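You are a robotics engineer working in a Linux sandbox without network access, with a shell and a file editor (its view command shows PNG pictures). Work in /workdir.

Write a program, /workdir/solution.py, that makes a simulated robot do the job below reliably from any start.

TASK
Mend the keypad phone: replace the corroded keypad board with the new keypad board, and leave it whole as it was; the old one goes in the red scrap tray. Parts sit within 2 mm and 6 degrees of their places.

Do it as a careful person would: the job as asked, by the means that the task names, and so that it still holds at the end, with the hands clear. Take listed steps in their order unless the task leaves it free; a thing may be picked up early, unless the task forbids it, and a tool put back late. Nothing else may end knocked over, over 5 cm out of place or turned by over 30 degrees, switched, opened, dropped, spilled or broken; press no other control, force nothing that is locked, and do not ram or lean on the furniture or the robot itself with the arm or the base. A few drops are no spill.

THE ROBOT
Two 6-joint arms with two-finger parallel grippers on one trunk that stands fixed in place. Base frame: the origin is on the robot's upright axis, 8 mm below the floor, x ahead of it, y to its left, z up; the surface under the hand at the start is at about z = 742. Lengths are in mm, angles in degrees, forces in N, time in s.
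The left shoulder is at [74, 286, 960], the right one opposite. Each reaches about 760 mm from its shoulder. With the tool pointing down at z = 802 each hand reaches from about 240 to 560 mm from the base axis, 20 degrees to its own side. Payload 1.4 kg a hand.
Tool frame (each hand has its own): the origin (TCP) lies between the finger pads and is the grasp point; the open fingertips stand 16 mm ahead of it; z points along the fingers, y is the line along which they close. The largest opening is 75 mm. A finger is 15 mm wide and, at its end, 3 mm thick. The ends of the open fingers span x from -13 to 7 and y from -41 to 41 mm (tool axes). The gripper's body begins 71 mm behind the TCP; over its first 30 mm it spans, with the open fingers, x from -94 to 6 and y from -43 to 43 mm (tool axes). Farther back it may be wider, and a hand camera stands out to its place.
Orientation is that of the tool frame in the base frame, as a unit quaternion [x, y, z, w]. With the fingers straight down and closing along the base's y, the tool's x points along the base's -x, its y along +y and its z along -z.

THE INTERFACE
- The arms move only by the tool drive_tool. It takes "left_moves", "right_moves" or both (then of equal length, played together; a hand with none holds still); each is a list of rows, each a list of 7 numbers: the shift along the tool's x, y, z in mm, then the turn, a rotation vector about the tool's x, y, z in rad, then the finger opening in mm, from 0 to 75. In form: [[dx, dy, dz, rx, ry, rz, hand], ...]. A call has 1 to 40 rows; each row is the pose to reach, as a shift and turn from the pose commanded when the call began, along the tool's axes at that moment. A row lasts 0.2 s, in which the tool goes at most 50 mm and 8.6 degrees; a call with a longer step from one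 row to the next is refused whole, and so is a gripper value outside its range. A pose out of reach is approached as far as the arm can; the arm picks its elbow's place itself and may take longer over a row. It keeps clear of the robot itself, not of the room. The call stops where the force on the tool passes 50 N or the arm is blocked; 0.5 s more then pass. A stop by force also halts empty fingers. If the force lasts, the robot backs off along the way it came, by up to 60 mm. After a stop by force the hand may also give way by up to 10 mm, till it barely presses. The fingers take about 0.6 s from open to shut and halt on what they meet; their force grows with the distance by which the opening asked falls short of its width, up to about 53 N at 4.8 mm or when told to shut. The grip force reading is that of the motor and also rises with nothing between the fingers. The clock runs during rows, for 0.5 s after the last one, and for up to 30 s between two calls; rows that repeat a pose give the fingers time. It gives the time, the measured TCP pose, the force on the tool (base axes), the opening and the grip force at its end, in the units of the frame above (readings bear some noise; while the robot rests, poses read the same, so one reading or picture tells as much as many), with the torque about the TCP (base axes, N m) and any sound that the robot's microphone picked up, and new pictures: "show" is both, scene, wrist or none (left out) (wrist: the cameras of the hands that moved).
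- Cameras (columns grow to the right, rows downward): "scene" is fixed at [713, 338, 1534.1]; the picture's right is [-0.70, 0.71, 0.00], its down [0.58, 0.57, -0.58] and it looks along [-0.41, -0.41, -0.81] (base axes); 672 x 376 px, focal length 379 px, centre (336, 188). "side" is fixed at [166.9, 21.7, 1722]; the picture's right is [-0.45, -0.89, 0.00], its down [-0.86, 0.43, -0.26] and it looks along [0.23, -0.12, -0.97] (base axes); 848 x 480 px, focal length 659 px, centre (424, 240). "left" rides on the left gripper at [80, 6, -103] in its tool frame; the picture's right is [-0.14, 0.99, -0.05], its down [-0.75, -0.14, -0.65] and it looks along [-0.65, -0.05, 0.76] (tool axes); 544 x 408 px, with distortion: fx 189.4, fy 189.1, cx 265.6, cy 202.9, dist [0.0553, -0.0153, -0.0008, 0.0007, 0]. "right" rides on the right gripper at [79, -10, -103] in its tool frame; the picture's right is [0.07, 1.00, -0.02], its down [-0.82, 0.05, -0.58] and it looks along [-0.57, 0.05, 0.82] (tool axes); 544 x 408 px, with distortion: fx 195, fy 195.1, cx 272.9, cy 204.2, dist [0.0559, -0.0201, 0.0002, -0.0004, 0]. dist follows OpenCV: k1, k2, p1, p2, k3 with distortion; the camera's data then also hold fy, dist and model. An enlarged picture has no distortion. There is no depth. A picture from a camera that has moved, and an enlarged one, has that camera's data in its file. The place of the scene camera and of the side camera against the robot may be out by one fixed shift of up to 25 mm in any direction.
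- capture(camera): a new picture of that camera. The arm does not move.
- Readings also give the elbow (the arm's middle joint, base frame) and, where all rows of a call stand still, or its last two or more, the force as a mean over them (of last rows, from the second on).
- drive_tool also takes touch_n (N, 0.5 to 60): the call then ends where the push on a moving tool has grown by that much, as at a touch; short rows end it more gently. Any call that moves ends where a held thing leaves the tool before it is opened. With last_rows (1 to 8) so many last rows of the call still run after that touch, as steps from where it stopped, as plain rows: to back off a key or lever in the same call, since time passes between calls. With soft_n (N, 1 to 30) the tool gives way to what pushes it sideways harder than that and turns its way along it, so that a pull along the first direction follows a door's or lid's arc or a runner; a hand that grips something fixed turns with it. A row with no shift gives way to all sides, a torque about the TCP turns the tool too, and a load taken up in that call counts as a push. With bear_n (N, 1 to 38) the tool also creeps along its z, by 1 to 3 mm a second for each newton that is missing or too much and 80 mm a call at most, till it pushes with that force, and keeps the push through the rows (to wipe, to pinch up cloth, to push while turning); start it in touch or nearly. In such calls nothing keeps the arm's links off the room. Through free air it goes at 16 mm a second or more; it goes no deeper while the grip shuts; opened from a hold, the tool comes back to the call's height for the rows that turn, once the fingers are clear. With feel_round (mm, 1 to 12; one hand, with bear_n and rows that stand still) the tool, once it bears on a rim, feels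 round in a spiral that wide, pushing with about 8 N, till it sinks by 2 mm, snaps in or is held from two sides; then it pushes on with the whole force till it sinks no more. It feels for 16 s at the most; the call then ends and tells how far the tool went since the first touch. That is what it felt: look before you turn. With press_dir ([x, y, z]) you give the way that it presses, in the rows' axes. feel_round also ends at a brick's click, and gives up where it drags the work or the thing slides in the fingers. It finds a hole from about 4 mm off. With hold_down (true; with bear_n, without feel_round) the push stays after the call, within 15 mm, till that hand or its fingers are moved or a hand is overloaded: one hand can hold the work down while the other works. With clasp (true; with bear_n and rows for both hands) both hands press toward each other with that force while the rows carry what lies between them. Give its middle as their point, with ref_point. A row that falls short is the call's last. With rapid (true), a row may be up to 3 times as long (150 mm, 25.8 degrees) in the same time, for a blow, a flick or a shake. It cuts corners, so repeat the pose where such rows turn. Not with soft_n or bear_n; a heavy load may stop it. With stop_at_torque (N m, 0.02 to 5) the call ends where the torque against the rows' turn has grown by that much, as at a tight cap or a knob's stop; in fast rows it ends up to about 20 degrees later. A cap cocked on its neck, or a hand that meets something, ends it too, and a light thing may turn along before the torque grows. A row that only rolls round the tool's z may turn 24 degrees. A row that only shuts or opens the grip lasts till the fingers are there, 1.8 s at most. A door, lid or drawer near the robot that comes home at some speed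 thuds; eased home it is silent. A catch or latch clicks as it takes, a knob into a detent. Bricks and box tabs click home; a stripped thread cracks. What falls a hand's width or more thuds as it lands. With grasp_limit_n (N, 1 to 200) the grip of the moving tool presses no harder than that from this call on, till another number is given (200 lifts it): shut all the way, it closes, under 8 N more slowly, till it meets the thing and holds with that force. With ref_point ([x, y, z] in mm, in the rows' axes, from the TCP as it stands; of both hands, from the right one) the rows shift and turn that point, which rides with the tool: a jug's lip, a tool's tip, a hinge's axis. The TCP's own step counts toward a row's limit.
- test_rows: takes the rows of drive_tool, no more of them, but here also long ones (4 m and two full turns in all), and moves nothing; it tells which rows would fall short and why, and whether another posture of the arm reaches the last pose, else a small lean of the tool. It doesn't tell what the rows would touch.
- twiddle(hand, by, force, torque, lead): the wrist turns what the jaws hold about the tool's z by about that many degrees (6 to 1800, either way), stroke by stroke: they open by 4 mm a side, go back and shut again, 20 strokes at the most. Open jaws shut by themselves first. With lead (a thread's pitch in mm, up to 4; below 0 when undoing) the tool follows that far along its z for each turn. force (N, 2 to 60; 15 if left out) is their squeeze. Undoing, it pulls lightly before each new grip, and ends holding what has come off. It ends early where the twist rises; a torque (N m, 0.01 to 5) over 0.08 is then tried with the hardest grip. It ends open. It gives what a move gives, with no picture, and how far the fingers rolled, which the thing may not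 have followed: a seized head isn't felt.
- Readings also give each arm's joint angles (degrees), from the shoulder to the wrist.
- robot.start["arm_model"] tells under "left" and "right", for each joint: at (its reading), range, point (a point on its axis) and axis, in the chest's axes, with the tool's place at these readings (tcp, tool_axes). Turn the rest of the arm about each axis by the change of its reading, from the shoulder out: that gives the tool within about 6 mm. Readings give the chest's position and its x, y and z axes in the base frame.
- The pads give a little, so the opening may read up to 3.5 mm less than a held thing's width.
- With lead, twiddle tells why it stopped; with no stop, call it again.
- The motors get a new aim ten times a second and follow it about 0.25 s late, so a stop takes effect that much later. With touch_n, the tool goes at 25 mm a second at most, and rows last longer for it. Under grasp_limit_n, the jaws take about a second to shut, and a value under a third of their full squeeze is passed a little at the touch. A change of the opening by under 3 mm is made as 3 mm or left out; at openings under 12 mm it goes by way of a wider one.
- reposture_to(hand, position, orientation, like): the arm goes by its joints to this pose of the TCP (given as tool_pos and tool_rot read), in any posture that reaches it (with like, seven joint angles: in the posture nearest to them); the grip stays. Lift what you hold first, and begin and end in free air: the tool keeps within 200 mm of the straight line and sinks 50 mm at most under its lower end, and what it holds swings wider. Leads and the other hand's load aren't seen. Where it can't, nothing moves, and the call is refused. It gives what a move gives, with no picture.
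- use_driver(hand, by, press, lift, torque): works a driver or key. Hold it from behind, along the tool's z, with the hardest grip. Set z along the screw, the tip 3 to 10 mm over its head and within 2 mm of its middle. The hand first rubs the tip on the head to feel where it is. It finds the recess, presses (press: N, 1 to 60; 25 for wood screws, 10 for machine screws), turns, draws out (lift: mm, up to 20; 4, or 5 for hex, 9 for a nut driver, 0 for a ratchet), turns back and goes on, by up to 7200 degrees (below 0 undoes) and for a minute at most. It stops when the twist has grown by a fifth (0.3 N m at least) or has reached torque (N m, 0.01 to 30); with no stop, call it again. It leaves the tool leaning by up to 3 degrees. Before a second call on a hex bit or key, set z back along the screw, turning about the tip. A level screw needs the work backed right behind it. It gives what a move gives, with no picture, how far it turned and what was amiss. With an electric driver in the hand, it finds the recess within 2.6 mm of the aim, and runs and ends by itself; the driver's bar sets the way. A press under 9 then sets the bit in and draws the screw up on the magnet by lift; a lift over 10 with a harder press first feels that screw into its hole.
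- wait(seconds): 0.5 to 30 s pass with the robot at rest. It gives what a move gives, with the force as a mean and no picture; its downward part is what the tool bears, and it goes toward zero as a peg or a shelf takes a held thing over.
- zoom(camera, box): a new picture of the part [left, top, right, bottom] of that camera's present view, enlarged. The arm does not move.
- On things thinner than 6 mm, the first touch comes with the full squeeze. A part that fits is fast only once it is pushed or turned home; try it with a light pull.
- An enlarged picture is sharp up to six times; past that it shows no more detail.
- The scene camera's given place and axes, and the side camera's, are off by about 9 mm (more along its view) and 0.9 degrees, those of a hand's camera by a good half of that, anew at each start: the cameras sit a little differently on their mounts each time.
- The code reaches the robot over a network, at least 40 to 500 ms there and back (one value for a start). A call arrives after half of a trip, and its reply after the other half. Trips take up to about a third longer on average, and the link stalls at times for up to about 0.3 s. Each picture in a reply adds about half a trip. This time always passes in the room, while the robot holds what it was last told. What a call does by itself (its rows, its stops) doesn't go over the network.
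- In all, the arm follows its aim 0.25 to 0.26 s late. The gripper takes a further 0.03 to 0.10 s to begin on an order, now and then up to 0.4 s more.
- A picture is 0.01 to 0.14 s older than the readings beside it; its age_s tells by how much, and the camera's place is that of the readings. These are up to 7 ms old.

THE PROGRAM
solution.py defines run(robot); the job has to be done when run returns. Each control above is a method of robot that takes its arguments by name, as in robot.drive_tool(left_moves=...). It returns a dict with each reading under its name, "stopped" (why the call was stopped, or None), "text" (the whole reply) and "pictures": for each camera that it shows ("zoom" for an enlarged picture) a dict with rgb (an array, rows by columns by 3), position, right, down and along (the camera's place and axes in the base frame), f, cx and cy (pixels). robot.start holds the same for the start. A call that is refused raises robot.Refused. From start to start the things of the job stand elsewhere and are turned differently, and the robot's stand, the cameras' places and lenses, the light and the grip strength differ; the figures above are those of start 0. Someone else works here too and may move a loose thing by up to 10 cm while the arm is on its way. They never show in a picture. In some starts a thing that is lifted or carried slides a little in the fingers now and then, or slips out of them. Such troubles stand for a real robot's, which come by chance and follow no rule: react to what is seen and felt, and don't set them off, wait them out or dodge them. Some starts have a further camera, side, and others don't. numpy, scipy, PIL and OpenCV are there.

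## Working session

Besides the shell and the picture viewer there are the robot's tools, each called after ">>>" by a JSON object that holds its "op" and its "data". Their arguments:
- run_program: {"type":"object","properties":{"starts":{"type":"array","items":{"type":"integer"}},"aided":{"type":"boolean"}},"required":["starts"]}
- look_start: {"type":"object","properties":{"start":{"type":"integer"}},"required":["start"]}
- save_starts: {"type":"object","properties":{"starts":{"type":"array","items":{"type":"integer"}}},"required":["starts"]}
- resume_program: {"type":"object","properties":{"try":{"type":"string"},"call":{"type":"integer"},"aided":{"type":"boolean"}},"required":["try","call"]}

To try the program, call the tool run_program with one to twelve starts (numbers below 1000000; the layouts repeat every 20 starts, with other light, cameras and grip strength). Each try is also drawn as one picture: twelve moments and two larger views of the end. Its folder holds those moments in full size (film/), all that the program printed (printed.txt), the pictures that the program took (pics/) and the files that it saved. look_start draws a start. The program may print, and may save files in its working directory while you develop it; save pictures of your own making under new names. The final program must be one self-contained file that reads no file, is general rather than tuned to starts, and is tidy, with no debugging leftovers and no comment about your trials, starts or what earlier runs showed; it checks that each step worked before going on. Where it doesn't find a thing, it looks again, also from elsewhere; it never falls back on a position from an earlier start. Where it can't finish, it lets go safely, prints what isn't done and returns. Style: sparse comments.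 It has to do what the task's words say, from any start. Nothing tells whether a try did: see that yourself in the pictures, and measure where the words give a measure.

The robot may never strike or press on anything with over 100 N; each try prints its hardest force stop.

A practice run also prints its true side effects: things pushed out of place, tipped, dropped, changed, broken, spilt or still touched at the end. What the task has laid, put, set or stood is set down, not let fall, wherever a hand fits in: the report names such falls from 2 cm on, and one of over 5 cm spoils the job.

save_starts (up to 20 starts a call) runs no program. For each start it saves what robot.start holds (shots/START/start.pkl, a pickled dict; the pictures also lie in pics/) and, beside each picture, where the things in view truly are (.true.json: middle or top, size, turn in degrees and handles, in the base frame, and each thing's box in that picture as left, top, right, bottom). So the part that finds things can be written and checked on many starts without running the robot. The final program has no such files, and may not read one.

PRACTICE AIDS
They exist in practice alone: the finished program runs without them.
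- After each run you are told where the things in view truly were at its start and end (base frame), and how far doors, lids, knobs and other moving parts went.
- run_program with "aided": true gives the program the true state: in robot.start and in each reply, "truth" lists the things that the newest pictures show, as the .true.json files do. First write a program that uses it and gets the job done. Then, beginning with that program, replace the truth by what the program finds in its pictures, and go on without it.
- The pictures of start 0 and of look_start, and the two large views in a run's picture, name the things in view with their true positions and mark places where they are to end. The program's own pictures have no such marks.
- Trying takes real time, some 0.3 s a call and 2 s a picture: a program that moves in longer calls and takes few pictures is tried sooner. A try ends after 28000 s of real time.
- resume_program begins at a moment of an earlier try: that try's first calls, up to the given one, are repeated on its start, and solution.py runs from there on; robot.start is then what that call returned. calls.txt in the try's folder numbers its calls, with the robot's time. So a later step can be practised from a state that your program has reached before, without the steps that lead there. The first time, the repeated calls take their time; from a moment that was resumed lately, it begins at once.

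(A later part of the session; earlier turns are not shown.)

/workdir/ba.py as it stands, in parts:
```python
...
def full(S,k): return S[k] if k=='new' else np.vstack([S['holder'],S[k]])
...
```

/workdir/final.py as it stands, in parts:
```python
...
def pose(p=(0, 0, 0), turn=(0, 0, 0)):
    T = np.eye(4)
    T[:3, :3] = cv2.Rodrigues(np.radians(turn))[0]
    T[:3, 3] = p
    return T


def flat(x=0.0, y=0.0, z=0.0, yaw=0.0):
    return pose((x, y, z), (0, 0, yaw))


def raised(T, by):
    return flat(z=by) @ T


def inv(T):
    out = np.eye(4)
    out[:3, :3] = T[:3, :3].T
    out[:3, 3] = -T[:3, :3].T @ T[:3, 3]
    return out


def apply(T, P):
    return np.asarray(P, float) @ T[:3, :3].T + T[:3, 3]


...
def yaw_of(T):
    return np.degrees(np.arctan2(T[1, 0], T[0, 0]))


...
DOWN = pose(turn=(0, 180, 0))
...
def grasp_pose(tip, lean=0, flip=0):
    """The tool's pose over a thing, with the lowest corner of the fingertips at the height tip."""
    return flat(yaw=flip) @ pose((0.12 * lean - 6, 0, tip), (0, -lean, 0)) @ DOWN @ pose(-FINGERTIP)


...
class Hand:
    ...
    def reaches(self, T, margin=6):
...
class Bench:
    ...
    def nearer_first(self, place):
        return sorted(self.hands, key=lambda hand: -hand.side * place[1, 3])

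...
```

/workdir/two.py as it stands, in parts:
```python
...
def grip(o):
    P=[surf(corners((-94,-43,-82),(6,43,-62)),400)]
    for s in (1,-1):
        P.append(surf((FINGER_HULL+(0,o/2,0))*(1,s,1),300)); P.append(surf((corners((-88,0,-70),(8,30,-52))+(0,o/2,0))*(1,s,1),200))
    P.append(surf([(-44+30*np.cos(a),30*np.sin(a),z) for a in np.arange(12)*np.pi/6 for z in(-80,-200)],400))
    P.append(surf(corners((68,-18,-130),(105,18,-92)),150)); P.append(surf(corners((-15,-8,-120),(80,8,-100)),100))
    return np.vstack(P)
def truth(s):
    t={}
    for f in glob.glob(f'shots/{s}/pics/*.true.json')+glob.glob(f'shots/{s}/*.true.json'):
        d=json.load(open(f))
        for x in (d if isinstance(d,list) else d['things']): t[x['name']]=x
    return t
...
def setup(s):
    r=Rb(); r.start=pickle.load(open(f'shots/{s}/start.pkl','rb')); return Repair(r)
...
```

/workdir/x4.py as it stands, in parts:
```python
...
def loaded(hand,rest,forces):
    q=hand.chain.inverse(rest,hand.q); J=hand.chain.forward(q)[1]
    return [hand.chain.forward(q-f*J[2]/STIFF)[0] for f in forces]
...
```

View /workdir/view/a.png

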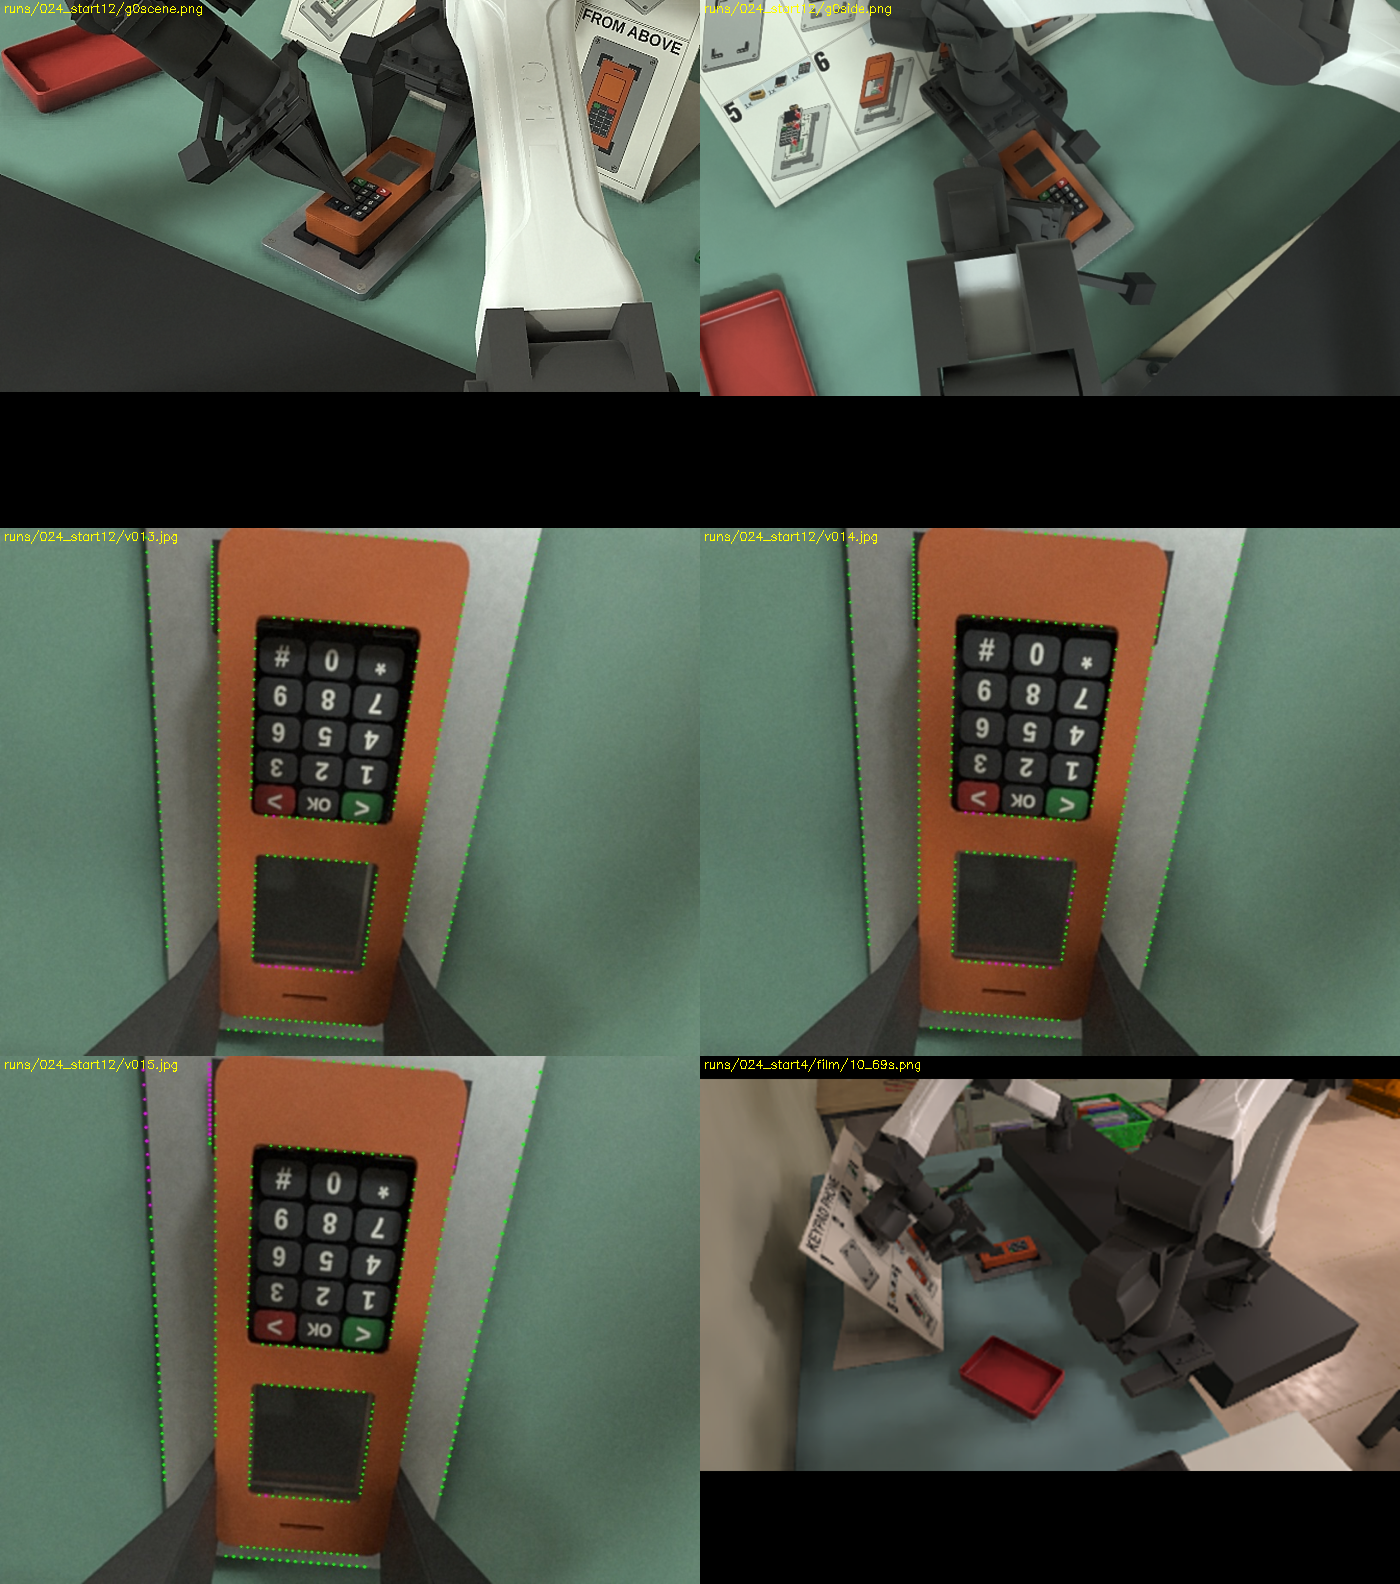

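```bash
cd /workdir
python3 - <<'EOF'
from two import *
for s in range(20):
    t={**truth(s+20),**truth(s)}; c=t['orange front cover']; l=t['leaflet']; H=flat(*c['centre'][:2],c['foot_top_z'][0]-6.5,c['yaw']+90)
    D=inv(H)@flat(*l['centre'],l['yaw']+90); r=t['red scrap tray']; n=t['new keypad board']
    f=lambda o:(lambda D:(int(D[0,3]),int(D[1,3]),int(yaw_of(D))))(inv(H)@flat(*o['centre'],o['yaw']+90))
    print(s,c['centre'][:2],'leaflet',f(l),l['size'],l['tilt'],'tray',f(r),r['size'],'new',f(n),'rest',f(t['narrow board rest']),t['narrow board rest']['size'])
EOF
```

```text
0 [398.0, -104.0] leaflet (238, -2, -1) [424.0, 195.0, 268.0] 0 tray (46, 292, -4) [98.0, 157.0, 25.0] new (44, -250, -162) rest (40, -253, 11) [31.0, 112.0, 7.0]
1 [393.0, 7.0] leaflet (300, 14, 2) [440.0, 202.0, 278.0] 0 tray (38, 315, 20) [98.0, 155.0, 25.0] new (67, -304, 37) rest (71, -303, 43) [28.0, 104.0, 8.0]
2 [345.0, -42.0] leaflet (301, 17, -2) [427.0, 196.0, 270.0] 0 tray (111, 231, -14) [93.0, 150.0, 24.0] new (182, -261, -171) rest (178, -262, -18) [29.0, 106.0, 8.0]
3 [410.0, 87.0] leaflet (270, -5, 9) [422.0, 193.0, 266.0] 0 tray (118, 304, -22) [93.0, 156.0, 25.0] new (139, -273, 175) rest (135, -277, -5) [29.0, 107.0, 7.0]
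4 [292.0, -72.0] leaflet (225, -7, -7) [400.0, 184.0, 253.0] 0 tray (82, 300, -53) [93.0, 149.0, 23.0] new (57, -327, 0) rest (63, -324, 0) [30.0, 111.0, 8.0]
5 [479.0, -67.0] leaflet (275, -10, 1) [415.0, 190.0, 262.0] 0 tray (107, 355, -16) [98.0, 151.0, 24.0] new (16, -128, 3) rest (11, -129, 34) [30.0, 109.0, 8.0]
6 [321.0, -43.0] leaflet (256, 12, -6) [409.0, 188.0, 259.0] 0 tray (95, 341, -6) [96.0, 149.0, 24.0] new (186, -258, -151) rest (181, -257, 3) [31.0, 114.0, 8.0]
7 [349.0, -194.0] leaflet (250, 17, -2) [422.0, 193.0, 267.0] 0 tray (96, 327, -9) [95.0, 149.0, 25.0] new (29, -311, -145) rest (30, -308, 50) [31.0, 113.0, 8.0]
8 [376.0, -18.0] leaflet (244, 22, 2) [398.0, 183.0, 251.0] 0 tray (53, 333, -49) [100.0, 160.0, 24.0] new (81, -275, -171) rest (79, -278, -20) [29.0, 107.0, 8.0]
9 [343.0, -46.0] leaflet (296, 14, -3) [425.0, 195.0, 268.0] 0 tray (70, 296, -51) [96.0, 159.0, 24.0] new (192, -310, 4) rest (188, -307, 5) [30.0, 111.0, 8.0]
10 [431.0, 55.0] leaflet (291, 6, 1) [449.0, 206.0, 283.0] 0 tray (1, 265, 2) [97.0, 157.0, 25.0] new (96, -309, 156) rest (92, -311, -43) [32.0, 119.0, 8.0]
11 [365.0, 149.0] leaflet (300, -4, 1) [449.0, 206.0, 284.0] 0 tray (-2, 316, 1) [97.0, 153.0, 25.0] new (70, -249, -5) rest (70, -250, -27) [30.0, 111.0, 8.0]
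12 [374.0, -23.0] leaflet (237, 26, -3) [405.0, 186.0, 256.0] 0 tray (20, 346, -17) [95.0, 152.0, 24.0] new (137, -256, -5) rest (139, -256, 20) [31.0, 115.0, 9.0]
13 [306.0, 14.0] leaflet (240, -3, 0) [451.0, 207.0, 285.0] 0 tray (111, 320, 8) [93.0, 160.0, 24.0] new (61, -179, 21) rest (58, -181, 47) [30.0, 110.0, 8.0]
14 [422.0, 102.0] leaflet (230, -5, 2) [436.0, 200.0, 275.0] 0 tray (201, 323, 11) [92.0, 151.0, 24.0] new (34, -348, -180) rest (35, -345, -2) [29.0, 106.0, 7.0]
15 [358.0, -77.0] leaflet (250, 2, 0) [446.0, 205.0, 282.0] 0 tray (160, 352, 26) [97.0, 158.0, 23.0] new (57, -297, 154) rest (57, -299, 0) [30.0, 111.0, 8.0]
16 [310.0, -16.0] leaflet (257, 3, -4) [417.0, 191.0, 264.0] 0 tray (128, 320, 35) [94.0, 153.0, 24.0] new (60, -212, -176) rest (59, -210, 6) [32.0, 118.0, 8.0]
17 [348.0, 61.0] leaflet (285, -10, -4) [412.0, 189.0, 260.0] 0 tray (53, 251, -9) [95.0, 153.0, 25.0] new (73, -311, 170) rest (75, -313, -10) [31.0, 112.0, 8.0]
18 [424.0, -6.0] leaflet (271, 5, -1) [428.0, 196.0, 270.0] 0 tray (5, 309, -25) [95.0, 149.0, 23.0] new (76, -338, -4) rest (73, -341, -5) [32.0, 116.0, 8.0]
19 [407.0, -67.0] leaflet (230, -14, -5) [393.0, 180.0, 248.0] 0 tray (92, 277, -6) [95.0, 154.0, 24.0] new (141, -333, 126) rest (139, -333, -33) [31.0, 112.0, 8.0]
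```

```bash
cd /workdir && cat > two6.py <<'EOF'
from two import *
from multiprocessing import Pool
GA=grip(56); GB=grip(0)
def thumb(az,lean,roll,x,side=1): return flat(x,0,24,-az*side)@pose(turn=(0,-lean,0))@flat(yaw=roll*side)@DOWN@pose((0,0,-16))
def job(k):
    dx,la=k; C=[]
    A=flat(dx,0,6.55)@grasp_pose(4,la); tr=cKDTree(np.vstack([apply(raised(A,z),GA) for z in (0,10)]))
    for az,lean,roll,x in product((20,35,50,60,70,80,90),range(26,63,6),(-120,-100,-80,85,100,115,130,145),(-32,-20)):
        P=apply(thumb(az,lean,roll,x),GB); c=min(tr.query(P,distance_upper_bound=30)[0].min(),30,P[GB[:,2]<-50,2].min()+8)
        if c>9: C.append((int(c),dx,la,az,lean,roll,x))
    return C
KS=[(42,-12),(42,0),(42,10),(42,20)]
with Pool(2) as p: C=sum(p.map(job,KS),[])
print(len(C)); M=np.full((len(C),20,2),-99)
def plat(T,G):
    P=apply(T,G); return np.maximum(P[:,0]-166,P[:,2]-853).min()
for s in range(20):
    R=setup(s); t={**truth(s+20),**truth(s)}['orange front cover']; H=flat(*t['centre'][:2],736,t['yaw']+90); good=[]
    for w,(A,B) in enumerate((R.nearer_first(H),R.nearer_first(H)[::-1])):
        ok={(dx,la):all(A.reaches(H@flat(dx,0,6.5)@grasp_pose(z,la)) for z in (4,35)) and plat(H@flat(dx,0,6.5)@grasp_pose(4,la),GA)>0 for dx,la in KS}
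        for i,c in enumerate(C):
            if ok[c[1:3]]:
                P=H@thumb(*c[3:],B.side); m=plat(P,GB)
                if m>-20 and B.reaches(P,6): M[i,s,w]=min(m,99); good.append((min(c[0],m+12),w)+c[1:])
    print(s,t['centre'][:2],[tuple(map(int,g)) for g in sorted(good,reverse=True)[:4]])
pickle.dump((C,M),open('CM.pkl','wb'))
S=np.minimum(np.array([c[0] for c in C])[:,None],M.max(2)+12); best=np.full(20,-20)
for _ in range(5):
    i=np.argmax(np.minimum(np.maximum(S,best),20).sum(1)); best=np.maximum(best,S[i]); print(C[i],best)
EOF
time OMP_NUM_THREADS=1 python3 two6.py
```

```text
727
0 [398.0, -104.0] [(30, 0, 42, -12, 60, 62, 85, -32), (30, 0, 42, -12, 60, 50, 100, -32), (30, 0, 42, -12, 50, 62, 85, -20), (30, 0, 42, -12, 50, 62, 85, -32)]
1 [393.0, 7.0] [(27, 0, 42, 0, 80, 62, -80, -32), (26, 0, 42, 0, 50, 62, 85, -32), (25, 0, 42, 0, 70, 62, -80, -32), (25, 0, 42, 0, 60, 62, 85, -32)]
2 [345.0, -42.0] [(27, 1, 42, 0, 80, 62, -80, -32), (25, 0, 42, -12, 60, 44, 115, -20), (25, 0, 42, -12, 60, 44, 115, -32), (24, 1, 42, 0, 80, 62, -80, -20)]
3 [410.0, 87.0] [(27, 0, 42, 0, 80, 62, -80, -32), (26, 0, 42, 0, 50, 62, 85, -32), (25, 0, 42, 0, 70, 62, -80, -32), (25, 0, 42, 0, 60, 62, 85, -32)]
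4 [292.0, -72.0] [(23, 0, 42, -12, 70, 44, 130, -20), (23, 0, 42, -12, 70, 44, 130, -32), (23, 0, 42, -12, 70, 38, 130, -32), (21, 0, 42, -12, 80, 44, 130, -32)]
5 [479.0, -67.0] [(16, 0, 42, 20, 60, 62, 100, -32), (16, 0, 42, 20, 50, 62, 100, -20), (16, 0, 42, 20, 50, 62, 100, -32), (15, 0, 42, 20, 60, 62, 100, -20)]
6 [321.0, -43.0] [(25, 1, 42, 0, 90, 62, -80, -32), (25, 1, 42, 10, 90, 62, -80, -32), (25, 0, 42, -12, 60, 44, 115, -20), (23, 0, 42, -12, 70, 44, 130, -20)]
7 [349.0, -194.0] [(27, 0, 42, -12, 60, 50, 100, -32), (26, 0, 42, -12, 60, 62, 85, -20), (26, 0, 42, -12, 60, 56, 100, -20), (26, 0, 42, -12, 60, 50, 100, -20)]
8 [376.0, -18.0] [(27, 1, 42, 0, 80, 62, -80, -32), (25, 1, 42, 0, 70, 62, -80, -32), (25, 1, 42, 0, 60, 62, 85, -32), (25, 0, 42, 0, 60, 62, 85, -32)]
9 [343.0, -46.0] [(26, 0, 42, -12, 60, 62, 85, -20), (26, 0, 42, -12, 60, 56, 100, -20), (26, 0, 42, -12, 60, 50, 100, -20), (25, 1, 42, 10, 90, 62, -80, -20)]
10 [431.0, 55.0] [(20, 0, 42, 10, 60, 62, 85, -32), (19, 0, 42, 10, 80, 62, -80, -32), (19, 0, 42, 10, 60, 56, 100, -32), (17, 0, 42, 10, 70, 50, 115, -32)]
11 [365.0, 149.0] [(30, 0, 42, -12, 80, 62, -80, -20), (30, 0, 42, -12, 80, 62, -80, -32), (30, 0, 42, -12, 80, 56, -80, -20), (30, 0, 42, -12, 80, 56, -80, -32)]
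12 [374.0, -23.0] [(25, 0, 42, 0, 60, 62, 85, -32), (24, 0, 42, 0, 60, 56, 100, -20), (24, 0, 42, 0, 60, 56, 100, -32), (24, 0, 42, 0, 50, 62, 85, -20)]
13 [306.0, 14.0] [(24, 1, 42, -12, 60, 38, 130, -32), (23, 1, 42, -12, 70, 44, 130, -20), (23, 1, 42, -12, 70, 44, 130, -32), (23, 1, 42, -12, 70, 38, 130, -32)]
14 [422.0, 102.0] [(27, 0, 42, 0, 80, 62, -80, -32), (26, 0, 42, 0, 50, 62, 85, -32), (25, 0, 42, 0, 70, 62, -80, -32), (25, 0, 42, 0, 60, 62, 85, -32)]
15 [358.0, -77.0] [(26, 0, 42, -12, 60, 50, 100, -20), (26, 0, 42, -12, 50, 50, 100, -20), (25, 0, 42, -12, 60, 56, 100, -20), (24, 0, 42, 0, 60, 56, 100, -20)]
16 [310.0, -16.0] [(28, 1, 42, -12, 80, 56, -80, -20), (27, 1, 42, -12, 80, 62, -80, -20), (26, 1, 42, -12, 80, 50, -80, -20), (24, 1, 42, 0, 80, 62, -80, -20)]
17 [348.0, 61.0] [(30, 0, 42, -12, 80, 62, -80, -20), (30, 0, 42, -12, 80, 62, -80, -32), (30, 0, 42, -12, 70, 62, -80, -20), (30, 0, 42, -12, 70, 62, -80, -32)]
18 [424.0, -6.0] [(20, 1, 42, 10, 60, 62, 85, -32), (20, 0, 42, 10, 60, 62, 85, -32), (19, 1, 42, 10, 60, 56, 100, -32), (19, 0, 42, 10, 60, 56, 100, -32)]
19 [407.0, -67.0] [(26, 0, 42, 0, 50, 62, 85, -32), (25, 0, 42, 0, 60, 62, 85, -32), (24, 0, 42, 0, 60, 56, 100, -20), (24, 0, 42, 0, 60, 56, 100, -32)]
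(17, 42, 10, 70, 50, 115, -32) [ 17  17  17  17   6 -20  17  17  17  17  17  17  17  10  17  17  10  17
  17  17]
(21, 42, -12, 80, 44, 130, -32) [ 21  17  21  17  21 -20  21  21  17  21  17  21  17  21  17  21  21  21
  17  17]
(16, 42, 20, 50, 62, 100, -32) [21 17 21 17 21 16 21 21 17 21 17 21 17 21 17 21 21 21 17 17]
(20, 42, 10, 60, 62, 85, -32) [21 20 21 20 21 16 21 21 20 21 20 21 20 21 20 21 21 21 20 20]
(9, 42, -12, 20, 26, -120, -32) [21 20 21 20 21 16 21 21 20 21 20 21 20 21 20 21 21 21 20 20]
real	0m19.552s
user	0m20.424s
sys	0m0.174s
```

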